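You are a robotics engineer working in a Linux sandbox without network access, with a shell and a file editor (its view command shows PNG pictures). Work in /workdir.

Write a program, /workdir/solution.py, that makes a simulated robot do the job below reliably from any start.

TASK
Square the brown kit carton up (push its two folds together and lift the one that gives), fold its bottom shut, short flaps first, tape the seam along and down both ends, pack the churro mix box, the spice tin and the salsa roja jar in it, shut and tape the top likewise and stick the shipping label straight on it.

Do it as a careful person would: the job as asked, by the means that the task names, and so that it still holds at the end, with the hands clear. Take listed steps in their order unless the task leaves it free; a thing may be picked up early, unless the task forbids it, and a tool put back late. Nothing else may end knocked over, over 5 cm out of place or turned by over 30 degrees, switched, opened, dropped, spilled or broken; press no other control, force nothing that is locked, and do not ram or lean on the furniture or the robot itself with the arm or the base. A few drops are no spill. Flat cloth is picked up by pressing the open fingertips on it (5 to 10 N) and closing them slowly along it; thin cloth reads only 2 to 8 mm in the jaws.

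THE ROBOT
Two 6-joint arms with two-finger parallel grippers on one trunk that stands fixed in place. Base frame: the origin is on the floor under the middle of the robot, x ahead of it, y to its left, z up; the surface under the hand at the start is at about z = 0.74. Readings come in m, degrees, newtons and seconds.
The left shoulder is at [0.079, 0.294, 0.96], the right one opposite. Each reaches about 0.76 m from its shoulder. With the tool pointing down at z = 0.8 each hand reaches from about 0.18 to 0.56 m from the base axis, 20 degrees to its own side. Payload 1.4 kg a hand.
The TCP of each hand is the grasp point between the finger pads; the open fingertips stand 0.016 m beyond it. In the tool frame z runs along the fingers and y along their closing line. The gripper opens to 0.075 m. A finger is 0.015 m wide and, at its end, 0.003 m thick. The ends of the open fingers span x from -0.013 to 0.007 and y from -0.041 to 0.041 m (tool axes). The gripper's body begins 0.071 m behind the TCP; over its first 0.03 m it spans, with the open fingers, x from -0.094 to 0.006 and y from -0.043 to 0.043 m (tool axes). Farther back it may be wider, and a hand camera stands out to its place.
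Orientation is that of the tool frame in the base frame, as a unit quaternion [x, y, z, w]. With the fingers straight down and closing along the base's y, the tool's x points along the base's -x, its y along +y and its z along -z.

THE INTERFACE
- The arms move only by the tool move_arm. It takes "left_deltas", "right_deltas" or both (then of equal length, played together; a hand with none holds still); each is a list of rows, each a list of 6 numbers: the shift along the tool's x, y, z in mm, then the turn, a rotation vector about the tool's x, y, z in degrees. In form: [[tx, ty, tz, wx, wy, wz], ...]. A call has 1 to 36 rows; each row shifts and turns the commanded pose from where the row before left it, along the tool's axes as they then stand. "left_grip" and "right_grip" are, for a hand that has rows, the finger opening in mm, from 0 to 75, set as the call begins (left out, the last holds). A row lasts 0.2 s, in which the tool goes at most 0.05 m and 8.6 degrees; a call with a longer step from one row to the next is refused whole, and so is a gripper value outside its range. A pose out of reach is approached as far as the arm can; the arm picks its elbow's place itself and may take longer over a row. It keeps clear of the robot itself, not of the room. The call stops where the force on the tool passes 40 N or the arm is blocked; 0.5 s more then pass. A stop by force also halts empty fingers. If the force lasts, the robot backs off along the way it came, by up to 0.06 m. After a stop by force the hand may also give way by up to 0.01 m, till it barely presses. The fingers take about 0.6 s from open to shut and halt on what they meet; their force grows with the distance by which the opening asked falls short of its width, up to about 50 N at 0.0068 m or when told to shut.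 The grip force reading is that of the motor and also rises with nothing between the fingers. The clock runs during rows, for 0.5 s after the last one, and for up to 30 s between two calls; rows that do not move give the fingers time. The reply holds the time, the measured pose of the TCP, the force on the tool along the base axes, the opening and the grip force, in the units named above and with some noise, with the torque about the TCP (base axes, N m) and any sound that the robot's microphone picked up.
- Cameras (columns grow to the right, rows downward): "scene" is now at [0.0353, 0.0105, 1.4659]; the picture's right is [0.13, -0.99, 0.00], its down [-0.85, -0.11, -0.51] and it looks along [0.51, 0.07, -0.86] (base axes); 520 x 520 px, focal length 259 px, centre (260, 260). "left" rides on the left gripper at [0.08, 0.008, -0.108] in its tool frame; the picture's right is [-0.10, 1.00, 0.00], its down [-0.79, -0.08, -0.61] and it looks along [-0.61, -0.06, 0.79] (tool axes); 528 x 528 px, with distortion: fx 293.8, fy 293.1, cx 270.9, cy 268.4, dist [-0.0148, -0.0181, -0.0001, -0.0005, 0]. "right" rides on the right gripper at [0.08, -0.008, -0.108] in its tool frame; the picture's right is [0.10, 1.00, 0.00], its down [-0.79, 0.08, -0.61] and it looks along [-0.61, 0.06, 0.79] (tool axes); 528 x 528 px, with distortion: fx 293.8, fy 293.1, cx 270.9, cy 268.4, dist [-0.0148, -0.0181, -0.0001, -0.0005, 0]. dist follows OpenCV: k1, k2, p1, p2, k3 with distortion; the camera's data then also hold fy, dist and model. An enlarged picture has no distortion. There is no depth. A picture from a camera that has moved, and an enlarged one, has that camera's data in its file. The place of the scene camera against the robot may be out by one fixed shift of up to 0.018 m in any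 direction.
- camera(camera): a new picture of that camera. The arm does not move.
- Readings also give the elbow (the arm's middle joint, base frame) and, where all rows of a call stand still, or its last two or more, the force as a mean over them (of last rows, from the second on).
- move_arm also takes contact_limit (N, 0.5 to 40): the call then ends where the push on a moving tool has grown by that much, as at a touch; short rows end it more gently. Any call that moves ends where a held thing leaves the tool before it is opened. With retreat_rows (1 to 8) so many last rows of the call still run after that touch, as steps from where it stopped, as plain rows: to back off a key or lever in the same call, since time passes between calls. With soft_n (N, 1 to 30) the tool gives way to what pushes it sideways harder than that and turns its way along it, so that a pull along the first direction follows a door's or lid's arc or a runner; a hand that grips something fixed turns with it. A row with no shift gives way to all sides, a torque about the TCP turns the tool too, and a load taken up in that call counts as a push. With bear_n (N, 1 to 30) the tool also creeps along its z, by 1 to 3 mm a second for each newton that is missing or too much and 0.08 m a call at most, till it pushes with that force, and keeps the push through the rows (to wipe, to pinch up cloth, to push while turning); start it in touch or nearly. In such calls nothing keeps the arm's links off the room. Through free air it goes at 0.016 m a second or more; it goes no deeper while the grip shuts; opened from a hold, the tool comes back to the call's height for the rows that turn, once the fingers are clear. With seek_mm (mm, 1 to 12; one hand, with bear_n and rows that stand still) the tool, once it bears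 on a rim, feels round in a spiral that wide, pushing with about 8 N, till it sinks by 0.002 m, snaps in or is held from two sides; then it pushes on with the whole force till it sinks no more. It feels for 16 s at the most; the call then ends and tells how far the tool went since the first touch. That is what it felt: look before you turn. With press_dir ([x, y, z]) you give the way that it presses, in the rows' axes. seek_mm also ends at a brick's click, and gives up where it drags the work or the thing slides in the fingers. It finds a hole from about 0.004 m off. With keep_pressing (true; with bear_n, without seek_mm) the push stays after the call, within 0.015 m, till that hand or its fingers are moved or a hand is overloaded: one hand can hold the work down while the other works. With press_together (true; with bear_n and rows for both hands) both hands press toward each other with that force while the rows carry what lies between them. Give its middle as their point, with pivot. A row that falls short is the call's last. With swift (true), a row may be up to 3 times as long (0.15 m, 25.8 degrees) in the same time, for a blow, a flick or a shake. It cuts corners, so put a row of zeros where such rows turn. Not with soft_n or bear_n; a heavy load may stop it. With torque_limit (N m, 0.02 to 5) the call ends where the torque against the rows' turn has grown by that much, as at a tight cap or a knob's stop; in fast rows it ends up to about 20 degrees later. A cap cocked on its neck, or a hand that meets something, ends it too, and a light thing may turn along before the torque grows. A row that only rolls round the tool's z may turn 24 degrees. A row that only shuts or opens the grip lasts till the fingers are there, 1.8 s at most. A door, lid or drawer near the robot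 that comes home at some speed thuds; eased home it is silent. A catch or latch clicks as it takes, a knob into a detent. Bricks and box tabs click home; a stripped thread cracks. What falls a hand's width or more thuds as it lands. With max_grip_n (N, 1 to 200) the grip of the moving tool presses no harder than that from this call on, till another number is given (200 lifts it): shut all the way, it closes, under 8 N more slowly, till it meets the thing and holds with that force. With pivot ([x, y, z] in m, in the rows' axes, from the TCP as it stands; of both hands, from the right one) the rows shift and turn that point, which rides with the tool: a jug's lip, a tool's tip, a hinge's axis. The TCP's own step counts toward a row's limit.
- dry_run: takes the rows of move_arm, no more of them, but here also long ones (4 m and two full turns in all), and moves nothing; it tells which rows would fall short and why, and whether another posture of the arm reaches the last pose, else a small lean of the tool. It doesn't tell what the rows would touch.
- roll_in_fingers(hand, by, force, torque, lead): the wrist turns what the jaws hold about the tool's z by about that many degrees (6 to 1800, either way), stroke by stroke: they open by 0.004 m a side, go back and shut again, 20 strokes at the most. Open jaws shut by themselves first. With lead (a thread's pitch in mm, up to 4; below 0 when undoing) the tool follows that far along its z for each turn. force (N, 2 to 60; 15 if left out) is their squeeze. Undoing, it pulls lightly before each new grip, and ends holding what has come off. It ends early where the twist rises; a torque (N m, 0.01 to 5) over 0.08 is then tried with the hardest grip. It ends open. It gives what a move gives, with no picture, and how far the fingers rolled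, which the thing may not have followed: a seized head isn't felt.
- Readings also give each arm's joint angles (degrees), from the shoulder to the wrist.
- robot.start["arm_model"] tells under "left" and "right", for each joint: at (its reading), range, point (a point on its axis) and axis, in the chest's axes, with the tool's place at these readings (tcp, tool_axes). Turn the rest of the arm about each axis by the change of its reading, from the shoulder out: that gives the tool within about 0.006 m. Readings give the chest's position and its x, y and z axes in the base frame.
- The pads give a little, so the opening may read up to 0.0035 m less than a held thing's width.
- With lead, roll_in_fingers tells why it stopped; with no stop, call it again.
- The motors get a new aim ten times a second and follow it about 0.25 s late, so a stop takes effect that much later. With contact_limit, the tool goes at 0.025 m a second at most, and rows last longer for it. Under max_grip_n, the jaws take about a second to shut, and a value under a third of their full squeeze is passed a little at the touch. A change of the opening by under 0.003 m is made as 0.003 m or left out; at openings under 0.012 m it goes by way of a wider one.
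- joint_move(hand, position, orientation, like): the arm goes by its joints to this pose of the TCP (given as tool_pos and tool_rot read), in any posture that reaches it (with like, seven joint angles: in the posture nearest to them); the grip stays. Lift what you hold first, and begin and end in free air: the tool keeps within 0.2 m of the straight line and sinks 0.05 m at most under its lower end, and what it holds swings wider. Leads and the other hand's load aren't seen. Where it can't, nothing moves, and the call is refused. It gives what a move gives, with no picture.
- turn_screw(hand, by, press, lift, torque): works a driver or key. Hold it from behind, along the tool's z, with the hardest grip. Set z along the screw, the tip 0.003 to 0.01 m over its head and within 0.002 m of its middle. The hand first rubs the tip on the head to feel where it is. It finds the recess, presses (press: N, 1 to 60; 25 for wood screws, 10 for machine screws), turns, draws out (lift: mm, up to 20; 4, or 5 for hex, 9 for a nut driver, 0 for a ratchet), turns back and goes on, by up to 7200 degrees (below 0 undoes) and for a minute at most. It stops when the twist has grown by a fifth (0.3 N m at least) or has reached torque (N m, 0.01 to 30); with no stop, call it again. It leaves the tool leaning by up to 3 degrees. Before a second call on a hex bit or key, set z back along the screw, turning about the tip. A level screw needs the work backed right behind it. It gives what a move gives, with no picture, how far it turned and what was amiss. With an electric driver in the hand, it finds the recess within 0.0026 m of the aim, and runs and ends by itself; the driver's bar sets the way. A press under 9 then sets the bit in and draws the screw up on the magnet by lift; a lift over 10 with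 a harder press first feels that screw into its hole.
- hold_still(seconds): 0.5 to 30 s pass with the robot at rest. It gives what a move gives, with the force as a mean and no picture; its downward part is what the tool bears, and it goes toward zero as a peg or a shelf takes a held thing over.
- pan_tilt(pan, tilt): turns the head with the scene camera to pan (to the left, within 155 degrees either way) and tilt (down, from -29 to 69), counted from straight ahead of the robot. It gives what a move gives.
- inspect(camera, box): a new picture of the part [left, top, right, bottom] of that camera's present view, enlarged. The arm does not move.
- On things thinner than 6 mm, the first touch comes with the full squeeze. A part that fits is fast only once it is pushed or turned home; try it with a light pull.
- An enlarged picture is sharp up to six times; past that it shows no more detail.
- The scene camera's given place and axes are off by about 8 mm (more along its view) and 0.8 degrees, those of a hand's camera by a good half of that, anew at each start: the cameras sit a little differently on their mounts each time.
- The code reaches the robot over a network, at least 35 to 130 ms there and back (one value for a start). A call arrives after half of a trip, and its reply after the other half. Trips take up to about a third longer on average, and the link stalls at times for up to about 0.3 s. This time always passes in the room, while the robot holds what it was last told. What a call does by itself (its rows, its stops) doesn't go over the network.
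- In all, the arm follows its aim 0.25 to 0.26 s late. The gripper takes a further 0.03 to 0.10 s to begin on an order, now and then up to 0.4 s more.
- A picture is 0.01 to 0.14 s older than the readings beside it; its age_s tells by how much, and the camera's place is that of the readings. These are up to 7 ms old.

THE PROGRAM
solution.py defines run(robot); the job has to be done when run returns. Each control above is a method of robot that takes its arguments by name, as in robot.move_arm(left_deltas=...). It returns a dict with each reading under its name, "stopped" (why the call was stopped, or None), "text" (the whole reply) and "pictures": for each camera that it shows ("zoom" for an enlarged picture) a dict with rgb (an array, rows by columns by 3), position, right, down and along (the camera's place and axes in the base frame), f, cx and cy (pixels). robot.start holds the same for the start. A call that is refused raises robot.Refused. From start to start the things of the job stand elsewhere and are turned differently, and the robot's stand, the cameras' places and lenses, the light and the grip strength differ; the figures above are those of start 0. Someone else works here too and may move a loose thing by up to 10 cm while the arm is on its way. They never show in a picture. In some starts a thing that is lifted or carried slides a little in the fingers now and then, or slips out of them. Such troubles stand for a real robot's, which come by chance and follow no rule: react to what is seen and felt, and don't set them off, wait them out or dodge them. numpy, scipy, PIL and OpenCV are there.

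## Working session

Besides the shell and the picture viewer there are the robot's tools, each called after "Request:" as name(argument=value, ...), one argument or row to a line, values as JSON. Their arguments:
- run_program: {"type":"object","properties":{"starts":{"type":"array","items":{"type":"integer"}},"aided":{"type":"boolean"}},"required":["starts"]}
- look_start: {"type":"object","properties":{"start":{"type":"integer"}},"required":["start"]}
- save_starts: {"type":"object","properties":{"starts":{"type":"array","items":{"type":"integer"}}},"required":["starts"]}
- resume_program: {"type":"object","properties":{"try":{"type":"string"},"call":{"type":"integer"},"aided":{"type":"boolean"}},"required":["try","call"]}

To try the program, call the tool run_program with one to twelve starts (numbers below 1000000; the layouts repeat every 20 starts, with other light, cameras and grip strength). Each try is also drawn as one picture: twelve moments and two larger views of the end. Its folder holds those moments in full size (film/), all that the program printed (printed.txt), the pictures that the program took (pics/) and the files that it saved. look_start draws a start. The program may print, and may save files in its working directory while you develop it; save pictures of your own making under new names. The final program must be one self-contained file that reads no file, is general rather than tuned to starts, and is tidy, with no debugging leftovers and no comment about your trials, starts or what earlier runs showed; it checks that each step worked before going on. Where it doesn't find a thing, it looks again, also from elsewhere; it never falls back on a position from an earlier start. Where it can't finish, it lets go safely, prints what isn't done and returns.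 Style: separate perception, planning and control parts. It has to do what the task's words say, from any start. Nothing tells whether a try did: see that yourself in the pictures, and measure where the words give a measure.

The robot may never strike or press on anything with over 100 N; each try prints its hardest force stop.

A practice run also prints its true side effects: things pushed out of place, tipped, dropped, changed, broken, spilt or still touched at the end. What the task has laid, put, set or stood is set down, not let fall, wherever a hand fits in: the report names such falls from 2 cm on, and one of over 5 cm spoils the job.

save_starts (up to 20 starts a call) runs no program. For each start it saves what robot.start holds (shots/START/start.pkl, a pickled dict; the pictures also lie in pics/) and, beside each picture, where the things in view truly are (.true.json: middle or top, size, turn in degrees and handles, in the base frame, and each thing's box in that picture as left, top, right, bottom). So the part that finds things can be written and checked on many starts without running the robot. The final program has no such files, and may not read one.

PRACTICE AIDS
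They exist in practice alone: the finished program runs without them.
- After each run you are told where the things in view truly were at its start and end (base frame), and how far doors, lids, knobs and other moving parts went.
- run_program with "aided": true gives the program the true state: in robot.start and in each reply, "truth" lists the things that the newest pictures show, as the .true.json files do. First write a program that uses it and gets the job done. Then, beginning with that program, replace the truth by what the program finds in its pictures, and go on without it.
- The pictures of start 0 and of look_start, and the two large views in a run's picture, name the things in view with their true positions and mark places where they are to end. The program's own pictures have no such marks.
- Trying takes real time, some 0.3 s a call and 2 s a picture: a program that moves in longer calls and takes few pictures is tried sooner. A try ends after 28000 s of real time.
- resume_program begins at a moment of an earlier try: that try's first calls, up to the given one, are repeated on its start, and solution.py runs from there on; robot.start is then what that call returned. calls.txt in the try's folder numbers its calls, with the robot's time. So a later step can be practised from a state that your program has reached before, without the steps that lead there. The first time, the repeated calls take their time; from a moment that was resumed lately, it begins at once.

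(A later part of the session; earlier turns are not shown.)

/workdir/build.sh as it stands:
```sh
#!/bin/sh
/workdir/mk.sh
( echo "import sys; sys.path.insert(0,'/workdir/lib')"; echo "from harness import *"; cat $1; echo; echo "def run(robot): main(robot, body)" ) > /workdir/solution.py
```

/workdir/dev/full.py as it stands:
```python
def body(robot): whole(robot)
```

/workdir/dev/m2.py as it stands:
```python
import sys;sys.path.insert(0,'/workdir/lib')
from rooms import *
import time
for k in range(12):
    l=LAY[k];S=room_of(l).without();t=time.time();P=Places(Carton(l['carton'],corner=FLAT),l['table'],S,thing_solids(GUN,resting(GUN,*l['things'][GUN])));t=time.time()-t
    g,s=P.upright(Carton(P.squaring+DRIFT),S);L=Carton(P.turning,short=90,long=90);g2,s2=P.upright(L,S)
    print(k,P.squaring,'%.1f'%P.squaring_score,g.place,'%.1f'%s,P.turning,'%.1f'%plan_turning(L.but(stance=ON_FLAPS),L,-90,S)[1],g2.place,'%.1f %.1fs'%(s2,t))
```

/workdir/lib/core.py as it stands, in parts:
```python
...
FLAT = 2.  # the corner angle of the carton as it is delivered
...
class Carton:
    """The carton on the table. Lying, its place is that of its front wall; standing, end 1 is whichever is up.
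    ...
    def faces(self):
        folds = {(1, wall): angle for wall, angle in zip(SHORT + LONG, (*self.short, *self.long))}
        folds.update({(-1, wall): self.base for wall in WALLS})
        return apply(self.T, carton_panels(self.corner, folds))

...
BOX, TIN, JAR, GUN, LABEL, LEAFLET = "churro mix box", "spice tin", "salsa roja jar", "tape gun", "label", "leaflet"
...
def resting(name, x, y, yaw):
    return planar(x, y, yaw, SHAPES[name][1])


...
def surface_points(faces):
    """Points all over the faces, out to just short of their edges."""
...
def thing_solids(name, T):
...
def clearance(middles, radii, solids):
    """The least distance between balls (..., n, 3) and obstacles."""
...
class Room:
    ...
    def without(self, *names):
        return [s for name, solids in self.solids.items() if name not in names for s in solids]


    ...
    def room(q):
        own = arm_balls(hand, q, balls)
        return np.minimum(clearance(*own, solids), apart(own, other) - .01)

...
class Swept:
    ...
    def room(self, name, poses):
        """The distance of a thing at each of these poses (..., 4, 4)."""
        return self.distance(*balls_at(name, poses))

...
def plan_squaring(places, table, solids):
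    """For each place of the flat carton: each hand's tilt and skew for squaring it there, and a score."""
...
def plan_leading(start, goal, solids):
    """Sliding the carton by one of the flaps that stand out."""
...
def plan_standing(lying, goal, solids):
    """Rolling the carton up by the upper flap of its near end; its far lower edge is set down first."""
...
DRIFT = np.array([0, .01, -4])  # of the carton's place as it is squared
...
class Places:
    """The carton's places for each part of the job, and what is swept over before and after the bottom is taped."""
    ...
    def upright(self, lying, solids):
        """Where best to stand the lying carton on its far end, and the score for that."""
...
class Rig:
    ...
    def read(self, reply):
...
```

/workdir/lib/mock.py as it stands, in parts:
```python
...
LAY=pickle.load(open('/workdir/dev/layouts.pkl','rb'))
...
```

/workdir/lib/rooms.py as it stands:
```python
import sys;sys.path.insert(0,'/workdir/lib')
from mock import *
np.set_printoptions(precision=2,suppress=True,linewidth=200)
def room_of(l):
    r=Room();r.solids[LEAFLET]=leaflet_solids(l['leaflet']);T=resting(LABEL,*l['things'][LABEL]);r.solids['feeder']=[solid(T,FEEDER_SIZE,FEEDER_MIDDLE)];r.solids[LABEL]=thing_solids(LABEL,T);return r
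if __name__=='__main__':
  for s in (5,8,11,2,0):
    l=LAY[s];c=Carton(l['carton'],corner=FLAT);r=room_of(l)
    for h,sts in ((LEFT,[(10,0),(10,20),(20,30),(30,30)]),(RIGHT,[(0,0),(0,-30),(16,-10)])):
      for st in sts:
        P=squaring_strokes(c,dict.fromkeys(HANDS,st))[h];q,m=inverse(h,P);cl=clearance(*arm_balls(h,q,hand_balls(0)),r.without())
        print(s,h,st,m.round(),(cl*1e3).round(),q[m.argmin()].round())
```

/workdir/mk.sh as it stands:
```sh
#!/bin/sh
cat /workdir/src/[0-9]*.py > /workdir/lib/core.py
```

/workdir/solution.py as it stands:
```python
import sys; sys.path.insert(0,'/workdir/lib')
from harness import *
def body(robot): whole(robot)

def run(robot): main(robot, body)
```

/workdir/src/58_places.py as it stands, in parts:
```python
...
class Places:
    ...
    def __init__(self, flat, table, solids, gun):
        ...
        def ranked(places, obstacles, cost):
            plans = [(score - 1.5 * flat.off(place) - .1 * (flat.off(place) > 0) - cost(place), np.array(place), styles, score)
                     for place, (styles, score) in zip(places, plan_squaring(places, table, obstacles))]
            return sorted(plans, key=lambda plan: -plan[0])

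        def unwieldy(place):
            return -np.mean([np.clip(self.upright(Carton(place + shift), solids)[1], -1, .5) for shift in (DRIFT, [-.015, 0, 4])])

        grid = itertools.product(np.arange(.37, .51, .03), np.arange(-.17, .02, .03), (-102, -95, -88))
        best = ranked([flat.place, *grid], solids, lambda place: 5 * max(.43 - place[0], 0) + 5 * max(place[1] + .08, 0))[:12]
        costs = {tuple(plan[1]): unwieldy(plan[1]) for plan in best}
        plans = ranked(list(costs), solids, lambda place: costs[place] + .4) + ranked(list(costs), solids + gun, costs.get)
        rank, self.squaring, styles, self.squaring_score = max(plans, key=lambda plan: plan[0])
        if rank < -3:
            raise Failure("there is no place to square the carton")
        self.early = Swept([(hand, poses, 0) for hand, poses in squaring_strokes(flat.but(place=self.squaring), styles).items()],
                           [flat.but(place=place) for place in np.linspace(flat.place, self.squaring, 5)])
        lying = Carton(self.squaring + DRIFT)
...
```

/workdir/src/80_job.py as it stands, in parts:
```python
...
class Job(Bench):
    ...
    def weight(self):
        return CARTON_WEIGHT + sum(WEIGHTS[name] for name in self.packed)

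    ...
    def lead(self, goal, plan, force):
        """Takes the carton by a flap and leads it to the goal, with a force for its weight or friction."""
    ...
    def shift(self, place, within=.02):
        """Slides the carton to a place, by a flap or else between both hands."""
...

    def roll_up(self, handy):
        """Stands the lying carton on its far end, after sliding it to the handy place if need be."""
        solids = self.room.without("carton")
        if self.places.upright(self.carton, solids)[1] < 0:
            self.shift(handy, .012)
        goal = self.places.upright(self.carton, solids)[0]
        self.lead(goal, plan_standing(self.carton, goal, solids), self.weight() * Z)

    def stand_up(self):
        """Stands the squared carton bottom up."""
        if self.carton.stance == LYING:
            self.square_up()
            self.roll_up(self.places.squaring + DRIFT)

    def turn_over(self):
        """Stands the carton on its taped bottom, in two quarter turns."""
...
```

```bash
cd /workdir && cat > /tmp/t3.py <<'E'
import sys;sys.path.insert(0,'/workdir/lib')
from rooms import *
from harness import n0
l=LAY[3];print(l['table'],l['carton'],l['things'],l['leaflet'])
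S=room_of(l).without();P=Places(Carton(l['carton'],corner=FLAT),l['table'],S,thing_solids(GUN,resting(GUN,*l['things'][GUN])))
print(P.squaring,P.squaring_score,P.taping,P.packing)
for x in (.37,.40,.43,.46):
  for yaw in (-102,-95,-88):
    ys=(-.17,-.14,-.11,-.08,-.05,-.02)
    sq=[s for _,s in plan_squaring([(x,y,yaw) for y in ys],l['table'],S)]
    print(x,yaw,' '.join('%5.1f/%4.1f'%(q,P.upright(Carton(np.array((x,y,yaw))+DRIFT),S)[1] if q>-9 else -9) for y,q in zip(ys,sq)))
E
python /tmp/t3.py
```

```text
(np.float64(0.21000000000000005), np.float64(0.3500000000000012), np.float64(-0.8499999999999999)) [  0.384  -0.143 -61.   ] {'churro mix box': array([   0.39 ,    0.071, -128.   ]), 'spice tin': array([ 0.27 ,  0.038, 11.   ]), 'salsa roja jar': array([   0.428,    0.231, -170.   ]), 'tape gun': array([  0.369,  -0.599, -14.   ]), 'label': array([  0.536,   0.081, -70.   ])} [  0.667  -0.299 -94.728]
[  0.37  -0.05 -95.  ] 1.9298114543109781 [  0.425  -0.165 -82.   ] [  0.37  -0.06 -90.  ]
0.37 -102   1.7/ 0.4   1.6/ 0.6   1.6/ 0.2   1.6/-0.2  -9.0/-9.0  -9.0/-9.0
0.37 -95   1.8/-9.0   1.8/-9.0   1.8/-0.3   1.8/-0.4   1.9/-0.2  -9.0/-9.0
0.37 -88   1.7/-9.0   1.7/-9.0   1.8/-9.0   1.8/-9.0   1.9/-9.0  -9.0/-9.0
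0.4 -102  -8.1/ 0.6  -8.0/ 0.6  -8.0/ 0.6  -8.0/ 0.8  -9.0/-9.0  -9.0/-9.0
0.4 -95   1.5/ 0.4   1.0/ 0.6   0.7/ 0.6  -9.0/-9.0  -9.0/-9.0  -9.0/-9.0
0.4 -88   1.7/-9.0   1.5/-0.5   1.7/-0.1  -9.0/-9.0  -9.0/-9.0  -9.0/-9.0
0.43 -102  -8.1/ 0.6  -8.0/ 0.6  -8.0/ 0.8  -8.0/ 0.8  -9.0/-9.0  -9.0/-9.0
0.43 -95  -8.2/ 0.6  -8.1/ 0.6  -8.1/ 0.6  -9.0/-9.0  -9.0/-9.0  -9.0/-9.0
0.43 -88   1.3/ 0.1  -8.2/ 0.4  -8.2/ 0.6  -9.0/-9.0  -9.0/-9.0  -9.0/-9.0
0.46 -102  -8.1/ 0.6  -8.1/ 0.6  -8.0/ 0.6  -9.0/-9.0  -9.0/-9.0  -9.0/-9.0
0.46 -95  -8.2/ 0.6  -8.1/ 0.6  -8.1/ 0.6  -9.0/-9.0  -9.0/-9.0  -9.0/-9.0
0.46 -88  -8.6/ 0.6  -8.2/ 0.6  -8.2/ 0.6  -9.0/-9.0  -9.0/-9.0  -9.0/-9.0
```

```bash
cd /workdir && python - <<'E'
p='src/58_places.py';s=open(p).read()
s=s.replace("lambda place: 5 * max(.43 - place[0], 0) + 5 * max(place[1] + .08, 0))[:12]","lambda place: np.maximum((place - np.array([.43, -.08, -96])) * [-4, 4, .03], 0).sum())[:16]")
s=s.replace("        best = ranked([flat.place, *grid], solids, lambda place: np.maximum((place - np.array([.43, -.08, -96])) * [-4, 4, .03], 0).sum())[:16]",
"        best = ranked([flat.place, *grid], solids, lambda place: np.maximum(np.subtract(place, [.43, -.08, -96]) * [-4, 4, .03], 0).sum())[:16]")
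open(p,'w').write(s)
E
./mk.sh; python dev/m2.py; N=9 ./dd 3 10
```

```text
0 [  0.43  -0.08 -95.  ] 1.8 [  0.4   -0.04 -78.  ] 0.6 [  0.42  -0.17 -90.  ] 0.7 [  0.4   -0.16 -75.  ] 0.4 10.0s
1 [  0.43  -0.08 -95.  ] 1.9 [  0.4   -0.04 -78.  ] 0.6 [  0.42  -0.17 -90.  ] 0.7 [  0.4   -0.16 -75.  ] 0.4 9.3s
2 [   0.43   -0.08 -102.  ] 1.9 [  0.43  -0.05 -68.  ] 0.5 [  0.43  -0.17 -90.  ] 0.7 [  0.43  -0.16 -75.  ] 0.2 9.2s
3 [  0.37  -0.05 -95.  ] 1.9 [  0.37  -0.1  -80.  ] -0.2 [  0.4   -0.23 -96.  ] 0.5 [  0.37  -0.16 -75.  ] 0.4 10.7s
4 [   0.4    -0.08 -102.  ] 1.7 [  0.4   -0.04 -78.  ] 0.3 [  0.42  -0.17 -90.  ] 0.7 [  0.4   -0.16 -75.  ] 0.4 6.6s
5 [   0.49   -0.11 -102.  ] 1.9 [  0.47  -0.05 -68.  ] 0.6 [  0.48  -0.17 -82.  ] 0.6 [  0.47  -0.01 -90.  ] 0.5 5.8s
6 [  0.51  -0.17 -98.  ] 1.7 [  0.46  -0.05 -68.  ] 0.6 [  0.47  -0.17 -90.  ] 0.7 [  0.46  -0.01 -90.  ] 0.7 9.3s
7 [  0.43  -0.08 -95.  ] 1.9 [  0.4   -0.04 -78.  ] 0.6 [  0.42  -0.17 -90.  ] 0.7 [  0.4   -0.16 -75.  ] 0.4 8.3s
8 [   0.4    -0.11 -102.  ] 1.9 [  0.4   -0.04 -78.  ] 0.6 [  0.42  -0.17 -90.  ] 0.7 [  0.4   -0.16 -75.  ] 0.4 7.4s
9 [   0.43   -0.08 -102.  ] 1.9 [  0.4   -0.04 -78.  ] 0.5 [  0.42  -0.17 -90.  ] 0.7 [  0.4   -0.16 -75.  ] 0.4 9.3s
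10 [   0.43   -0.17 -102.  ] 1.4 [  0.37  -0.1  -80.  ] 0.6 [  0.42  -0.17 -90.  ] 0.4 [  0.37  -0.16 -75.  ] 0.7 10.7s
11 [   0.46   -0.08 -102.  ] 1.9 [  0.41  -0.04 -78.  ] 0.6 [  0.42  -0.17 -90.  ] 0.7 [  0.41  -0.16 -75.  ] 0.4 7.0s
== 3
== time 616 cpu 80 pics 71 beyond []
== 10
== time 579 cpu 69 pics 67 beyond []
```

```bash
cd /workdir && python - <<'E'
p='src/80_job.py';s=open(p).read()
a=s.index('    def roll_up');b=s.index('    def stand_up')
s=s[:a]+'''    def roll_up(self, handy):
        """Stands the lying carton on its far end, after sliding it to the handy place or near it if need be."""
        solids = self.room.without("carton")

        def score(place):
            goal = self.carton.but(place=place)
            leading = plan_leading(self.carton, goal, solids)[1] + .5 if goal.loose else 1
            return min(self.places.upright(goal, solids)[1], leading, 100 * clearance(surface_points(goal.faces()), .005, solids[1:]))

        if self.places.upright(self.carton, solids)[1] < -.3:
            self.shift(max(handy + np.array([(0, 0, 0), (.02, -.04, -5), (.04, -.08, -5), (.04, 0, 0)]), key=score), .012)
        goal = self.places.upright(self.carton, solids)[0]
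        self.lead(goal, plan_standing(self.carton, goal, solids), self.weight() * Z)

'''+s[b:]
open(p,'w').write(s)
E
N=9 ./dd 3; ./build.sh dev/full.py
```

```text
== 3
== time 605 cpu 69 pics 71 beyond []
```

Request:
run_program(
  starts=[16,0,1,3,5,6,8,10,12,13],
  aided=true,
)

```text
start 16: the program ran to its end; ended at 342 s after 243 calls; force stops 0; side effects: none; picture: runs/048_start16/film.png
truly, at the start (base frame, m): brown kit carton middle [0.528, -0.083, 0.742], turned -94.0 degrees; churro mix box middle [0.439, 0.095, 0.759], turned 136.0 degrees; brown kit carton inside top [0.483, -0.08, 0.818], turned -94.0 degrees; spice tin middle [0.568, 0.252, 0.756], turned -12.0 degrees; salsa roja jar middle [0.424, 0.303, 0.76], turned 141.0 degrees; shipping label middle [0.665, 0.175, 0.815], turned -90.0 degrees; brown kit carton front bottom flap middle [0.439, -0.077, 0.742], turned to 0.0 degrees (shut 90.0, open 0.0); brown kit carton left bottom flap middle [0.445, -0.042, 0.748], turned to 0.0 degrees (shut 90.0, open 0.0); brown kit carton back bottom flap middle [0.429, -0.226, 0.751], turned to 0.0 degrees (shut 90.0, open 0.0); brown kit carton left wall middle [0.53, -0.048, 0.748], turned to 2.0 degrees (shut 90.0, open 0.0); brown kit carton back wall middle [0.518, -0.232, 0.751], turned to 178.0 degrees (shut 90.0, open 0.0); brown kit carton left top flap middle [0.615, -0.053, 0.748], turned to 0.0 degrees (shut 90.0, open 0.0); brown kit carton front top flap middle [0.616, -0.089, 0.742], turned to 0.0 degrees (shut 90.0, open 0.0); brown kit carton back top flap middle [0.606, -0.238, 0.751], turned to 0.0 degrees (shut 90.0, open 0.0); folded teal t-shirt middle [0.576, 0.738, 0.791], turned -90.0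 degrees
truly, at the end (base frame, m): brown kit carton middle [0.43, -0.174, 0.866], turned -75.0 degrees; churro mix box middle [0.506, 0.383, 0.759], turned 150.0 degrees; brown kit carton inside top [0.504, -0.154, 0.911], turned -75.0 degrees; spice tin middle [0.568, 0.252, 0.756], turned -12.0 degrees; salsa roja jar middle [0.424, 0.303, 0.76], turned 141.0 degrees; shipping label middle [0.665, 0.175, 0.815], turned -90.0 degrees; brown kit carton front bottom flap middle [0.43, -0.174, 0.955], turned to 0.8 degrees (shut 90.0, open 0.0)
truly, parts that move: brown kit carton front bottom flap turns from 90 (shut) to 0 (open) degrees: 0 at the start, -7.6 to 9.3 on the way, 0.8 at the end; brown kit carton left bottom flap turns from 90 (shut) to 0 (open) degrees: 0 at the start, 0 to 145.2 on the way, 90.4 at the end; brown kit carton back bottom flap turns from 90 (shut) to 0 (open) degrees: 0 at the start, -10.1 to 90.3 on the way, 51.2 at the end; brown kit carton left wall turns from 90 (shut) to 0 (open) degrees: 2 at the start, 2 to 135 on the way, 87.4 at the end; brown kit carton back wall turns from 90 (shut) to 0 (open) degrees: 178 at the start, 45 to 178 on the way, 92.6 at the end; brown kit carton left top flap turns from 90 (shut) to 0 (open) degrees: 0 at the start, 0 to 0 on the way, -0 at the end; brown kit carton front top flap turns from 90 (shut) to 0 (open) degrees: 0 at the start, -0.8 to 18.1 on the way, 5.2 at the end; brown kit carton back top flap turns from 90 (shut) to 0 (open) degrees: 0 at the start, -1.4 to 5.9 on the way, 1.6 at the end

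start 0: the program ran to its end; ended at 347 s after 245 calls; force stops 0; side effects: none; picture: runs/048_start0/film.png
truly, at the start (base frame, m): brown kit carton middle [0.371, -0.08, 0.742], turned -73.0 degrees; churro mix box middle [0.433, 0.207, 0.759], turned 23.0 degrees; brown kit carton inside top [0.328, -0.093, 0.818], turned -73.0 degrees; spice tin middle [0.299, 0.126, 0.756], turned 25.0 degrees; salsa roja jar middle [0.494, 0.386, 0.76], turned -111.0 degrees; shipping label middle [0.582, 0.175, 0.815], turned -97.0 degrees; brown kit carton left bottom flap middle [0.28, -0.071, 0.748], turned to 0.0 degrees (shut 90.0, open 0.0); brown kit carton left wall middle [0.361, -0.047, 0.748], turned to 2.0 degrees (shut 90.0, open 0.0); brown kit carton front bottom flap middle [0.286, -0.106, 0.742], turned to 0.0 degrees (shut 90.0, open 0.0); brown kit carton left top flap middle [0.442, -0.022, 0.748], turned to 0.0 degrees (shut 90.0, open 0.0); brown kit carton front top flap middle [0.456, -0.055, 0.742], turned to 0.0 degrees (shut 90.0, open 0.0); brown kit carton back wall middle [0.414, -0.224, 0.751], turned to 178.0 degrees (shut 90.0, open 0.0); brown kit carton back bottom flap middle [0.329, -0.249, 0.751], turned to 0.0 degrees (shut 90.0, open 0.0); brown kit carton back top flap middle [0.499, -0.198, 0.751], turned to 0.0 degrees (shut 90.0, open 0.0); label feeder middle [0.608, 0.171, 0.777], turned -97.0 degrees; red tape gun middle [0.436, -0.404, 0.769], turned 0.0 degrees
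truly, at the end (base frame, m): brown kit carton middle [0.436, -0.15, 0.742], turned -67.0 degrees; churro mix box middle [0.388, 0.429, 0.759], turned 31.0 degrees; brown kit carton inside top [0.395, -0.167, 0.818], turned -67.0 degrees; spice tin middle [0.267, 0.432, 0.756], turned 1.0 degrees; salsa roja jar middle [0.494, 0.386, 0.76], turned -111.0 degrees; shipping label middle [0.582, 0.175, 0.815], turned -97.0 degrees; red tape gun middle [0.433, -0.404, 0.769], turned 0.0 degrees; brown kit carton back bottom flap middle [0.367, -0.186, 0.868], turned to 45.2 degrees (shut 90.0, open 0.0); brown kit carton right bottom flap middle [0.422, -0.239, 0.82], turned to 88.6 degrees (shut 90.0, open 0.0)
truly, parts that move: brown kit carton left bottom flap turns from 90 (shut) to 0 (open) degrees: 0 at the start, 0 to 152.8 on the way, 90.3 at the end; brown kit carton left wall turns from 90 (shut) to 0 (open) degrees: 2 at the start, 2 to 135 on the way, 87.5 at the end; brown kit carton front bottom flap turns from 90 (shut) to 0 (open) degrees: 0 at the start, -3 to 14.7 on the way, 2.9 at the end; brown kit carton left top flap turns from 90 (shut) to 0 (open) degrees: 0 at the start, 0 to 3.6 on the way, 1.2 at the end; brown kit carton front top flap turns from 90 (shut) to 0 (open) degrees: 0 at the start, -2.6 to 8.2 on the way, 0.6 at the end; brown kit carton back wall turns from 90 (shut) to 0 (open) degrees: 178 at the start, 45 to 178 on the way, 92.5 at the end; brown kit carton back bottom flap turns from 90 (shut) to 0 (open) degrees: 0 at the start, -11.1 to 90.4 on the way, 45.2 at the end; brown kit carton back top flap turns from 90 (shut) to 0 (open) degrees: 0 at the start, -0.9 to 8.9 on the way, 1.5 at the end

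start 1: the program ran to its end; ended at 436 s after 303 calls; force stops 0; side effects: none; picture: runs/048_start1/film.png
truly, at the start (base frame, m): brown kit carton middle [0.501, -0.141, 0.742], turned -88.0 degrees; churro mix box middle [0.502, 0.069, 0.759], turned 76.0 degrees; brown kit carton inside top [0.456, -0.143, 0.818], turned -88.0 degrees; spice tin middle [0.408, 0.051, 0.756], turned -102.0 degrees; salsa roja jar middle [0.453, 0.182, 0.76], turned 157.0 degrees; shipping label middle [0.615, 0.09, 0.815], turned -77.0 degrees; brown kit carton left bottom flap middle [0.415, -0.11, 0.748], turned to 0.0 degrees (shut 90.0, open 0.0); brown kit carton front bottom flap middle [0.412, -0.145, 0.742], turned to 0.0 degrees (shut 90.0, open 0.0); brown kit carton back bottom flap middle [0.418, -0.295, 0.751], turned to 0.0 degrees (shut 90.0, open 0.0); brown kit carton left wall middle [0.5, -0.106, 0.748], turned to 2.0 degrees (shut 90.0, open 0.0); brown kit carton back wall middle [0.507, -0.291, 0.751], turned to 178.0 degrees (shut 90.0, open 0.0); brown kit carton left top flap middle [0.584, -0.103, 0.748], turned to 0.0 degrees (shut 90.0, open 0.0); brown kit carton front top flap middle [0.59, -0.138, 0.742], turned to 0.0 degrees (shut 90.0, open 0.0); brown kit carton back top flap middle [0.596, -0.287, 0.751], turned to 0.0 degrees (shut 90.0, open 0.0); folded teal t-shirt middle [0.526, 0.688, 0.791], turned -90.0 degrees; folded teal t-shirt middle [0.528, 0.695, 0.771], turned -89.0 degrees
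truly, at the end (base frame, m): brown kit carton middle [0.509, -0.066, 0.742], turned -33.0 degrees; churro mix box middle [0.514, 0.349, 0.759], turned 90.0 degrees; brown kit carton inside top [0.485, -0.104, 0.818], turned -33.0 degrees; spice tin middle [0.334, 0.365, 0.756], turned -89.0 degrees; salsa roja jar middle [0.446, 0.384, 0.76], turned -122.0 degrees; shipping label middle [0.615, 0.09, 0.815], turned -77.0 degrees; folded teal t-shirt middle [0.526, 0.688, 0.791], turned -90.0 degrees; folded teal t-shirt middle [0.528, 0.695, 0.771], turned -89.0 degrees; folded teal t-shirt middle [0.516, 0.689, 0.75], turned -91.0 degrees
truly, parts that move: brown kit carton left bottom flap turns from 90 (shut) to 0 (open) degrees: 0 at the start, 0 to 147.8 on the way, 88.6 at the end; brown kit carton front bottom flap turns from 90 (shut) to 0 (open) degrees: 0 at the start, -4 to 90.3 on the way, 44.3 at the end; brown kit carton back bottom flap turns from 90 (shut) to 0 (open) degrees: 0 at the start, -11.4 to 90.5 on the way, 52.9 at the end; brown kit carton left wall turns from 90 (shut) to 0 (open) degrees: 2 at the start, 2 to 135 on the way, 87.4 at the end; brown kit carton back wall turns from 90 (shut) to 0 (open) degrees: 178 at the start, 45 to 178 on the way, 92.6 at the end; brown kit carton left top flap turns from 90 (shut) to 0 (open) degrees: 0 at the start, 0 to 9.3 on the way, 1.2 at the end; brown kit carton front top flap turns from 90 (shut) to 0 (open) degrees: 0 at the start, -7.6 to 10.1 on the way, 1.1 at the end; brown kit carton back top flap turns from 90 (shut) to 0 (open) degrees: 0 at the start, -5.2 to 7.6 on the way, 1.1 at the end

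start 3: the program ran to its end; ended at 331 s after 223 calls; force stops 0; side effects: ks pile was pushed out of place; tk carton front bottom is still touched; picture: runs/048_start3/film.png
truly, at the start (base frame, m): brown kit carton middle [0.384, -0.143, 0.742], turned -61.0 degrees; churro mix box middle [0.39, 0.071, 0.759], turned -128.0 degrees; brown kit carton inside top [0.345, -0.165, 0.818], turned -61.0 degrees; spice tin middle [0.27, 0.038, 0.756], turned 11.0 degrees; salsa roja jar middle [0.428, 0.231, 0.76], turned -170.0 degrees; shipping label middle [0.536, 0.081, 0.815], turned -70.0 degrees; brown kit carton left bottom flap middle [0.293, -0.153, 0.748], turned to 0.0 degrees (shut 90.0, open 0.0); brown kit carton left wall middle [0.367, -0.112, 0.748], turned to 2.0 degrees (shut 90.0, open 0.0); brown kit carton front bottom flap middle [0.307, -0.186, 0.742], turned to 0.0 degrees (shut 90.0, open 0.0); brown kit carton left top flap middle [0.442, -0.071, 0.748], turned to 0.0 degrees (shut 90.0, open 0.0); brown kit carton front top flap middle [0.462, -0.1, 0.742], turned to 0.0 degrees (shut 90.0, open 0.0); brown kit carton back bottom flap middle [0.379, -0.317, 0.751], turned to 0.0 degrees (shut 90.0, open 0.0); brown kit carton back wall middle [0.457, -0.274, 0.751], turned to 178.0 degrees (shut 90.0, open 0.0); label feeder middle [0.56, 0.09, 0.777], turned -70.0 degrees; brown kit carton back top flap middle [0.535, -0.231, 0.751], turned to 0.0 degrees (shut 90.0, open 0.0)
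truly, at the end (base frame, m): brown kit carton middle [0.212, 0.544, 0.95], turned 58.0 degrees; churro mix box middle [0.331, 0.262, 0.759], turned -119.0 degrees; spice tin middle [0.492, 0.303, 0.756], turned 1.0 degrees; salsa roja jar middle [0.428, 0.231, 0.76], turned -170.0 degrees; shipping label middle [0.536, 0.081, 0.815], turned -70.0 degrees; brown kit carton front bottom flap middle [0.224, 0.573, 1.033], turned to -4.4 degrees (shut 90.0, open 0.0); brown kit carton left bottom flap middle [0.117, 0.541, 1.013], turned to 89.7 degrees (shut 90.0, open 0.0); brown kit carton left wall middle [0.092, 0.496, 0.982], turned to 87.4 degrees (shut 90.0, open 0.0); brown kit carton back bottom flap middle [0.117, 0.636, 1.007], turned to 52.2 degrees (shut 90.0, open 0.0); brown kit carton right bottom flap middle [0.187, 0.66, 0.959], turned to 91.3 degrees (shut 90.0, open 0.0); brown kit carton front top flap middle [0.202, 0.512, 0.867], turned to -1.4 degrees (shut 90.0, open 0.0); brown kit carton back wall middle [0.082, 0.626, 0.936], turned to 92.6 degrees (shut 90.0, open 0.0); brown kit carton left top flap middle [0.082, 0.467, 0.903], turned to 0.5 degrees (shut 90.0, open 0.0); brown kit carton right wall middle [0.202, 0.673, 0.903], turned to 87.4 degrees (shut 90.0, open 0.0); brown kit carton back top flap middle [0.078, 0.592, 0.854], turned to 9.5 degrees (shut 90.0, open 0.0); brown kit carton right top flap middle [0.193, 0.645, 0.824], turned to -1.5 degrees (shut 90.0, open 0.0)
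truly, parts that move: brown kit carton left bottom flap turns from 90 (shut) to 0 (open) degrees: 0 at the start, 0 to 151.3 on the way, 89.7 at the end; brown kit carton left wall turns from 90 (shut) to 0 (open) degrees: 2 at the start, 2 to 135 on the way, 87.4 at the end; brown kit carton front bottom flap turns from 90 (shut) to 0 (open) degrees: 0 at the start, -6.9 to 11.2 on the way, -4.4 at the end; brown kit carton left top flap turns from 90 (shut) to 0 (open) degrees: 0 at the start, 0 to 0.5 on the way, 0.5 at the end; brown kit carton front top flap turns from 90 (shut) to 0 (open) degrees: 0 at the start, -4.8 to 8.7 on the way, -1.4 at the end; brown kit carton back bottom flap turns from 90 (shut) to 0 (open) degrees: 0 at the start, -10.5 to 90.4 on the way, 52.2 at the end; brown kit carton back wall turns from 90 (shut) to 0 (open) degrees: 178 at the start, 45 to 178 on the way, 92.6 at the end; brown kit carton back top flap turns from 90 (shut) to 0 (open) degrees: 0 at the start, 0 to 9.6 on the way, 9.5 at the end

start 5: the program ran to its end; ended at 158 s after 102 calls; force stops 0; side effects: tk gun is still touched; picture: runs/048_start5/film.png
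truly, at the start (base frame, m): brown kit carton middle [0.519, -0.215, 0.742], turned -65.0 degrees; churro mix box middle [0.548, 0.012, 0.759], turned -87.0 degrees; brown kit carton inside top [0.479, -0.234, 0.818], turned -65.0 degrees; spice tin middle [0.464, 0.018, 0.756], turned 96.0 degrees; salsa roja jar middle [0.495, 0.112, 0.76], turned -10.0 degrees; shipping label middle [0.707, 0.005, 0.815], turned -63.0 degrees; brown kit carton left bottom flap middle [0.427, -0.22, 0.748], turned to 0.0 degrees (shut 90.0, open 0.0); brown kit carton front bottom flap middle [0.439, -0.253, 0.742], turned to 0.0 degrees (shut 90.0, open 0.0); brown kit carton left wall middle [0.504, -0.184, 0.748], turned to 2.0 degrees (shut 90.0, open 0.0); brown kit carton back bottom flap middle [0.503, -0.389, 0.751], turned to 0.0 degrees (shut 90.0, open 0.0); brown kit carton back wall middle [0.583, -0.351, 0.751], turned to 178.0 degrees (shut 90.0, open 0.0); folded teal t-shirt middle [0.576, 0.588, 0.791], turned -90.0 degrees; brown kit carton left top flap middle [0.581, -0.147, 0.748], turned to 0.0 degrees (shut 90.0, open 0.0); folded teal t-shirt middle [0.578, 0.595, 0.771], turned -89.0 degrees; brown kit carton front top flap middle [0.599, -0.177, 0.742], turned to 0.0 degrees (shut 90.0, open 0.0); folded teal t-shirt middle [0.566, 0.589, 0.75], turned -91.0 degrees
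truly, at the end (base frame, m): brown kit carton middle [0.387, -0.073, 0.866], turned -68.0 degrees; churro mix box middle [0.574, 0.182, 0.759], turned 0.0 degrees; brown kit carton inside top [0.458, -0.045, 0.911], turned -68.0 degrees; spice tin middle [0.412, 0.243, 0.756], turned 91.0 degrees; salsa roja jar middle [0.501, 0.262, 0.76], turned 78.0 degrees; shipping label middle [0.707, 0.005, 0.815], turned -63.0 degrees; red tape gun middle [0.641, -0.66, 0.822], turned 1.0 degrees; folded teal t-shirt middle [0.576, 0.588, 0.791], turned -90.0 degrees
truly, parts that move: brown kit carton left bottom flap turns from 90 (shut) to 0 (open) degrees: 0 at the start, 0 to 0.4 on the way, 0.4 at the end; brown kit carton front bottom flap turns from 90 (shut) to 0 (open) degrees: 0 at the start, 0 to 1.4 on the way, 1.1 at the end; brown kit carton left wall turns from 90 (shut) to 0 (open) degrees: 2 at the start, 2 to 135 on the way, 86.6 at the end; brown kit carton back bottom flap turns from 90 (shut) to 0 (open) degrees: 0 at the start, -10.5 to 3.2 on the way, 1.2 at the end; brown kit carton back wall turns from 90 (shut) to 0 (open) degrees: 178 at the start, 45 to 178 on the way, 93.4 at the end; brown kit carton left top flap turns from 90 (shut) to 0 (open) degrees: 0 at the start, 0 to 8.5 on the way, 1.3 at the end; brown kit carton front top flap turns from 90 (shut) to 0 (open) degrees: 0 at the start, 0 to 0.1 on the way, 0.1 at the end; brown kit carton back top flap turns from 90 (shut) to 0 (open) degrees: 0 at the start, -4.6 to 0 on the way, -0.9 at the end

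start 6: the program ran to its end; ended at 263 s after 176 calls; force stops 0; side effects: none; picture: runs/048_start6/film.png
truly, at the start (base frame, m): brown kit carton middle [0.505, -0.167, 0.742], turned -98.0 degrees; churro mix box middle [0.557, 0.034, 0.759], turned -47.0 degrees; brown kit carton inside top [0.461, -0.16, 0.818], turned -98.0 degrees; spice tin middle [0.438, 0.047, 0.756], turned -130.0 degrees; salsa roja jar middle [0.491, 0.171, 0.76], turned 171.0 degrees; shipping label middle [0.682, 0.081, 0.815], turned -95.0 degrees; brown kit carton back bottom flap middle [0.395, -0.302, 0.751], turned to 0.0 degrees (shut 90.0, open 0.0); brown kit carton front bottom flap middle [0.417, -0.154, 0.742], turned to 0.0 degrees (shut 90.0, open 0.0); brown kit carton left bottom flap middle [0.426, -0.12, 0.748], turned to 0.0 degrees (shut 90.0, open 0.0); brown kit carton back wall middle [0.483, -0.315, 0.751], turned to 178.0 degrees (shut 90.0, open 0.0); brown kit carton left wall middle [0.51, -0.132, 0.748], turned to 2.0 degrees (shut 90.0, open 0.0); brown kit carton back top flap middle [0.57, -0.328, 0.751], turned to 0.0 degrees (shut 90.0, open 0.0); brown kit carton front top flap middle [0.593, -0.18, 0.742], turned to 0.0 degrees (shut 90.0, open 0.0); brown kit carton left top flap middle [0.594, -0.145, 0.748], turned to 0.0 degrees (shut 90.0, open 0.0); folded teal t-shirt middle [0.576, 0.638, 0.791], turned -90.0 degrees; folded teal t-shirt middle [0.578, 0.645, 0.771], turned -89.0 degrees
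truly, at the end (base frame, m): brown kit carton middle [0.424, -0.061, 0.866], turned -55.0 degrees; churro mix box middle [0.566, 0.301, 0.759], turned -30.0 degrees; brown kit carton inside top [0.488, -0.018, 0.911], turned -55.0 degrees; salsa roja jar middle [0.491, 0.171, 0.76], turned 171.0 degrees; shipping label middle [0.682, 0.081, 0.815], turned -95.0 degrees; folded teal t-shirt middle [0.576, 0.638, 0.791], turned -90.0 degrees
truly, parts that move: brown kit carton back bottom flap turns from 90 (shut) to 0 (open) degrees: 0 at the start, -9.6 to 4 on the way, -1.3 at the end; brown kit carton front bottom flap turns from 90 (shut) to 0 (open) degrees: 0 at the start, -1.9 to 0.6 on the way, -1 at the end; brown kit carton left bottom flap turns from 90 (shut) to 0 (open) degrees: 0 at the start, 0 to 7.2 on the way, 1.5 at the end; brown kit carton back wall turns from 90 (shut) to 0 (open) degrees: 178 at the start, 47.4 to 178 on the way, 113 at the end; brown kit carton left wall turns from 90 (shut) to 0 (open) degrees: 2 at the start, 2 to 132.6 on the way, 67 at the end; brown kit carton back top flap turns from 90 (shut) to 0 (open) degrees: 0 at the start, 0 to 1.9 on the way, 0.8 at the end; brown kit carton front top flap turns from 90 (shut) to 0 (open) degrees: 0 at the start, -1.1 to 1.1 on the way, -1 at the end; brown kit carton left top flap turns from 90 (shut) to 0 (open) degrees: 0 at the start, 0 to 2 on the way, 1.2 at the end

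start 8: the program ran to its end; ended at 476 s after 335 calls; force stops 0; side effects: none; picture: runs/048_start8/film.png
truly, at the start (base frame, m): churro mix box middle [0.463, -0.071, 0.759], turned 16.0 degrees; brown kit carton inside top [0.47, -0.25, 0.818], turned -91.0 degrees; spice tin middle [0.481, 0.07, 0.756], turned -80.0 degrees; salsa roja jar middle [0.322, -0.052, 0.76], turned 94.0 degrees; shipping label middle [0.595, -0.052, 0.815], turned -89.0 degrees; brown kit carton left bottom flap middle [0.43, -0.215, 0.748], turned to 0.0 degrees (shut 90.0, open 0.0); brown kit carton front bottom flap middle [0.426, -0.25, 0.742], turned to 0.0 degrees (shut 90.0, open 0.0); folded teal t-shirt middle [0.476, 0.538, 0.791], turned -90.0 degrees; brown kit carton back bottom flap middle [0.424, -0.4, 0.751], turned to 0.0 degrees (shut 90.0, open 0.0); folded teal t-shirt middle [0.478, 0.545, 0.771], turned -89.0 degrees; folded teal t-shirt middle [0.466, 0.539, 0.75], turned -91.0 degrees; brown kit carton left wall middle [0.515, -0.215, 0.748], turned to 2.0 degrees (shut 90.0, open 0.0); brown kit carton back wall middle [0.513, -0.4, 0.751], turned to 178.0 degrees (shut 90.0, open 0.0); brown kit carton left top flap middle [0.6, -0.216, 0.748], turned to 0.0 degrees (shut 90.0, open 0.0); brown kit carton front top flap middle [0.603, -0.251, 0.742], turned to 0.0 degrees (shut 90.0, open 0.0); brown kit carton back top flap middle [0.602, -0.401, 0.751], turned to 0.0 degrees (shut 90.0, open 0.0)
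truly, at the end (base frame, m): brown kit carton middle [0.394, -0.168, 0.866], turned -88.0 degrees; churro mix box middle [0.557, 0.167, 0.759], turned -89.0 degrees; brown kit carton inside top [0.47, -0.165, 0.911], turned -88.0 degrees; spice tin middle [0.479, 0.194, 0.756], turned -92.0 degrees; salsa roja jar middle [0.327, 0.205, 0.76], turned -176.0 degrees; shipping label middle [0.601, -0.052, 0.815], turned -89.0 degrees; folded teal t-shirt middle [0.476, 0.538, 0.791], turned -90.0 degrees; red tape gun middle [0.468, -0.616, 0.769], turned 1.0 degrees; folded teal t-shirt middle [0.478, 0.545, 0.771], turned -89.0 degrees; brown kit carton right wall middle [0.475, -0.276, 0.866], turned to 90.6 degrees (shut 90.0, open 0.0); brown kit carton right bottom flap middle [0.473, -0.238, 0.915], turned to 88.0 degrees (shut 90.0, open 0.0); brown kit carton front bottom flap middle [0.395, -0.168, 0.955], turned to 1.4 degrees (shut 90.0, open 0.0); folded teal t-shirt middle [0.466, 0.539, 0.75], turned -91.0 degrees; brown kit carton right top flap middle [0.475, -0.276, 0.782], turned to 0.0 degrees (shut 90.0, open 0.0)
truly, parts that move: brown kit carton left bottom flap turns from 90 (shut) to 0 (open) degrees: 0 at the start, 0 to 155.5 on the way, 93.4 at the end; brown kit carton front bottom flap turns from 90 (shut) to 0 (open) degrees: 0 at the start, -4.3 to 9.9 on the way, 1.4 at the end; brown kit carton back bottom flap turns from 90 (shut) to 0 (open) degrees: 0 at the start, -11.6 to 90.7 on the way, 53.4 at the end; brown kit carton left wall turns from 90 (shut) to 0 (open) degrees: 2 at the start, 2 to 135 on the way, 90.6 at the end; brown kit carton back wall turns from 90 (shut) to 0 (open) degrees: 178 at the start, 45 to 178 on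 the way, 89.4 at the end; brown kit carton left top flap turns from 90 (shut) to 0 (open) degrees: 0 at the start, -0.5 to 3.8 on the way, 1.2 at the end; brown kit carton front top flap turns from 90 (shut) to 0 (open) degrees: 0 at the start, -4.6 to 7.4 on the way, -1.4 at the end; brown kit carton back top flap turns from 90 (shut) to 0 (open) degrees: 0 at the start, -1.1 to 8.9 on the way, 5.2 at the end

start 10: the program ran to its end; ended at 121 s after 75 calls; force stops 0; side effects: none; picture: runs/048_start10/film.png
truly, at the start (base frame, m): brown kit carton middle [0.32, -0.099, 0.742], turned -77.0 degrees; churro mix box middle [0.384, 0.129, 0.759], turned -108.0 degrees; brown kit carton inside top [0.277, -0.11, 0.818], turned -77.0 degrees; spice tin middle [0.29, 0.168, 0.756], turned 98.0 degrees; salsa roja jar middle [0.291, 0.302, 0.76], turned -4.0 degrees; shipping label middle [0.503, 0.183, 0.815], turned -124.0 degrees; brown kit carton left bottom flap middle [0.229, -0.084, 0.748], turned to 0.0 degrees (shut 90.0, open 0.0); brown kit carton left wall middle [0.312, -0.065, 0.748], turned to 2.0 degrees (shut 90.0, open 0.0); brown kit carton front bottom flap middle [0.234, -0.12, 0.742], turned to 0.0 degrees (shut 90.0, open 0.0); label feeder middle [0.524, 0.169, 0.777], turned -124.0 degrees; brown kit carton left top flap middle [0.395, -0.046, 0.748], turned to 0.0 degrees (shut 90.0, open 0.0); brown kit carton front top flap middle [0.407, -0.079, 0.742], turned to 0.0 degrees (shut 90.0, open 0.0); brown kit carton back bottom flap middle [0.268, -0.266, 0.751], turned to 0.0 degrees (shut 90.0, open 0.0); brown kit carton back wall middle [0.354, -0.245, 0.751], turned to 178.0 degrees (shut 90.0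, open 0.0); brown kit carton back top flap middle [0.441, -0.225, 0.751], turned to 0.0 degrees (shut 90.0, open 0.0)
truly, at the end (base frame, m): brown kit carton middle [0.38, -0.15, 0.742], turned -98.0 degrees; churro mix box middle [0.379, 0.133, 0.759], turned -111.0 degrees; brown kit carton inside top [0.336, -0.145, 0.818], turned -98.0 degrees; spice tin middle [0.29, 0.168, 0.756], turned 98.0 degrees; salsa roja jar middle [0.291, 0.302, 0.76], turned -4.0 degrees; shipping label middle [0.503, 0.183, 0.815], turned -124.0 degrees; brown kit carton right bottom flap middle [0.281, -0.251, 0.818], turned to -0.0 degrees (shut 90.0, open 0.0); brown kit carton right wall middle [0.365, -0.262, 0.819], turned to 89.2 degrees (shut 90.0, open 0.0); red tape gun middle [0.455, -0.476, 0.769], turned -11.0 degrees; brown kit carton right top flap middle [0.449, -0.274, 0.818], turned to -0.0 degrees (shut 90.0, open 0.0); folded teal t-shirt middle [0.416, 0.739, 0.75], turned -91.0 degrees; brown kit carton back bottom flap middle [0.292, -0.141, 0.895], turned to 0.0 degrees (shut 90.0, open 0.0); brown kit carton back wall middle [0.38, -0.152, 0.895], turned to 90.8 degrees (shut 90.0, open 0.0); brown kit carton back top flap middle [0.468, -0.164, 0.895], turned to 0.0 degrees (shut 90.0, open 0.0)
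truly, parts that move: brown kit carton left bottom flap turns from 90 (shut) to 0 (open) degrees: 0 at the start, 0 to 0 on the way, 0 at the end; brown kit carton left wall turns from 90 (shut) to 0 (open) degrees: 2 at the start, 2 to 135 on the way, 89.2 at the end; brown kit carton front bottom flap turns from 90 (shut) to 0 (open) degrees: 0 at the start, 0 to 0 on the way, 0 at the end; brown kit carton left top flap turns from 90 (shut) to 0 (open) degrees: 0 at the start, 0 to 0 on the way, 0 at the end; brown kit carton front top flap turns from 90 (shut) to 0 (open) degrees: 0 at the start, 0 to 0.1 on the way, 0.1 at the end; brown kit carton back bottom flap turns from 90 (shut) to 0 (open) degrees: 0 at the start, 0 to 0 on the way, 0 at the end; brown kit carton back wall turns from 90 (shut) to 0 (open) degrees: 178 at the start, 45 to 178 on the way, 90.8 at the end; brown kit carton back top flap turns from 90 (shut) to 0 (open) degrees: 0 at the start, 0 to 0 on the way, 0 at the end

start 12: the program ran to its end; ended at 308 s after 193 calls; force stops 0; side effects: none; picture: runs/048_start12/film.png
truly, at the start (base frame, m): brown kit carton middle [0.539, -0.244, 0.742], turned -101.0 degrees; churro mix box middle [0.434, 0.19, 0.759], turned 75.0 degrees; brown kit carton inside top [0.495, -0.236, 0.818], turned -101.0 degrees; spice tin middle [0.4, 0.024, 0.756], turned -73.0 degrees; salsa roja jar middle [0.496, -0.046, 0.76], turned 109.0 degrees; shipping label middle [0.557, 0.145, 0.815], turned -63.0 degrees; brown kit carton left bottom flap middle [0.462, -0.194, 0.748], turned to 0.0 degrees (shut 90.0, open 0.0); folded teal t-shirt middle [0.476, 0.638, 0.791], turned -90.0 degrees; brown kit carton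 front bottom flap middle [0.452, -0.227, 0.742], turned to 0.0 degrees (shut 90.0, open 0.0); folded teal t-shirt middle [0.478, 0.645, 0.771], turned -89.0 degrees; folded teal t-shirt middle [0.466, 0.639, 0.75], turned -91.0 degrees; brown kit carton back bottom flap middle [0.423, -0.375, 0.751], turned to 0.0 degrees (shut 90.0, open 0.0); brown kit carton left wall middle [0.546, -0.21, 0.748], turned to 2.0 degrees (shut 90.0, open 0.0); brown kit carton back wall middle [0.51, -0.392, 0.751], turned to 178.0 degrees (shut 90.0, open 0.0); label feeder middle [0.58, 0.157, 0.777], turned -63.0 degrees; brown kit carton left top flap middle [0.629, -0.226, 0.748], turned to 0.0 degrees (shut 90.0, open 0.0)
truly, at the end (base frame, m): brown kit carton middle [0.31, -0.104, 0.866], turned -78.0 degrees; churro mix box middle [0.434, 0.19, 0.759], turned 75.0 degrees; brown kit carton inside top [0.385, -0.088, 0.911], turned -78.0 degrees; spice tin middle [0.385, 0.293, 0.756], turned -60.0 degrees; salsa roja jar middle [0.501, 0.311, 0.76], turned -160.0 degrees; shipping label middle [0.557, 0.145, 0.815], turned -63.0 degrees; folded teal t-shirt middle [0.476, 0.638, 0.791], turned -90.0 degrees; folded teal t-shirt middle [0.478, 0.645, 0.771], turned -89.0 degrees; folded teal t-shirt middle [0.466, 0.639, 0.75], turned -91.0 degrees; brown kit carton right wall middle [0.408, -0.196, 0.866], turned to 91.4 degrees (shut 90.0, open 0.0); brown kit carton right bottom flap middle [0.399, -0.158, 0.912], turned to 92.3 degrees (shut 90.0, open 0.0); brown kit carton front bottom flap middle [0.309, -0.104, 0.955], turned to -1.4 degrees (shut 90.0, open 0.0)
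truly, parts that move: brown kit carton left bottom flap turns from 90 (shut) to 0 (open) degrees: 0 at the start, 0 to 156.1 on the way, 94.1 at the end; brown kit carton front bottom flap turns from 90 (shut) to 0 (open) degrees: 0 at the start, -5.9 to 0.1 on the way, -1.4 at the end; brown kit carton back bottom flap turns from 90 (shut) to 0 (open) degrees: 0 at the start, -10 to 3.5 on the way, -1.4 at the end; brown kit carton left wall turns from 90 (shut) to 0 (open) degrees: 2 at the start, 2 to 132.5 on the way, 91.4 at the end; brown kit carton back wall turns from 90 (shut) to 0 (open) degrees: 178 at the start, 47.5 to 178 on the way, 88.6 at the end; brown kit carton left top flap turns from 90 (shut) to 0 (open) degrees: 0 at the start, 0 to 0 on the way, -0 at the end; brown kit carton right bottom flap turns from 90 (shut) to 0 (open) degrees: -0 at the start, -0 to 152.8 on the way, 92.3 at the end; brown kit carton front top flap turns from 90 (shut) to 0 (open) degrees: 0 at the start, -0.2 to 1.1 on the way, 1.1 at the end

start 13: the program ran to its end; ended at 315 s after 185 calls; force stops 1, the hardest at 40 N; side effects: none; picture: runs/048_start13/film.png
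truly, at the start (base frame, m): brown kit carton middle [0.428, -0.062, 0.742], turned -79.0 degrees; churro mix box middle [0.413, 0.149, 0.759], turned 168.0 degrees; brown kit carton inside top [0.384, -0.071, 0.818], turned -79.0 degrees; spice tin middle [0.62, -0.015, 0.756], turned -162.0 degrees; salsa roja jar middle [0.449, 0.26, 0.76], turned -92.0 degrees; shipping label middle [0.623, 0.169, 0.815], turned -91.0 degrees; brown kit carton left bottom flap middle [0.338, -0.044, 0.748], turned to 0.0 degrees (shut 90.0, open 0.0); brown kit carton front bottom flap middle [0.34, -0.079, 0.742], turned to 0.0 degrees (shut 90.0, open 0.0); brown kit carton left wall middle [0.421, -0.028, 0.748], turned to 2.0 degrees (shut 90.0, open 0.0); brown kit carton back bottom flap middle [0.368, -0.226, 0.751], turned to 0.0 degrees (shut 90.0, open 0.0); brown kit carton back wall middle [0.456, -0.21, 0.751], turned to 178.0 degrees (shut 90.0, open 0.0); brown kit carton left top flap middle [0.505, -0.012, 0.748], turned to 0.0 degrees (shut 90.0, open 0.0); brown kit carton front top flap middle [0.515, -0.046, 0.742], turned to 0.0 degrees (shut 90.0, open 0.0); brown kit carton back top flap middle [0.543, -0.193, 0.751], turned to 0.0 degrees (shut 90.0, open 0.0); label feeder middle [0.649, 0.168, 0.777], turned -91.0 degrees
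truly, at the end (base frame, m): brown kit carton middle [0.471, -0.051, 0.866], turned -52.0 degrees; churro mix box middle [0.412, 0.406, 0.759], turned -179.0 degrees; brown kit carton inside top [0.531, -0.003, 0.911], turned -52.0 degrees; salsa roja jar middle [0.449, 0.26, 0.76], turned -92.0 degrees; shipping label middle [0.623, 0.169, 0.815], turned -91.0 degrees; folded teal t-shirt middle [0.476, 0.738, 0.791], turned -90.0 degrees; red tape gun middle [0.507, -0.478, 0.769], turned -6.0 degrees; folded teal t-shirt middle [0.478, 0.745, 0.771], turned -89.0 degrees; folded teal t-shirt middle [0.466, 0.739, 0.75], turned -91.0 degrees
truly, parts that move: brown kit carton left bottom flap turns from 90 (shut) to 0 (open) degrees: 0 at the start, -8.8 to 12.5 on the way, 0.7 at the end; brown kit carton front bottom flap turns from 90 (shut) to 0 (open) degrees: 0 at the start, -2 to 4.5 on the way, 1.4 at the end; brown kit carton left wall turns from 90 (shut) to 0 (open) degrees: 2 at the start, 2 to 135 on the way, 78.9 at the end; brown kit carton back bottom flap turns from 90 (shut) to 0 (open) degrees: 0 at the start, -12.2 to 4 on the way, -1 at the end; brown kit carton back wall turns from 90 (shut) to 0 (open) degrees: 178 at the start, 45 to 178 on the way, 101.1 at the end; brown kit carton left top flap turns from 90 (shut) to 0 (open) degrees: 0 at the start, 0 to 3.8 on the way, 1.1 at the end; brown kit carton front top flap turns from 90 (shut) to 0 (open) degrees: 0 at the start, -8.1 to 1 on the way, -0.2 at the end; brown kit carton back top flap turns from 90 (shut) to 0 (open) degrees: 0 at the start, -1 to 4.1 on the way, 1.3 at the end
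```

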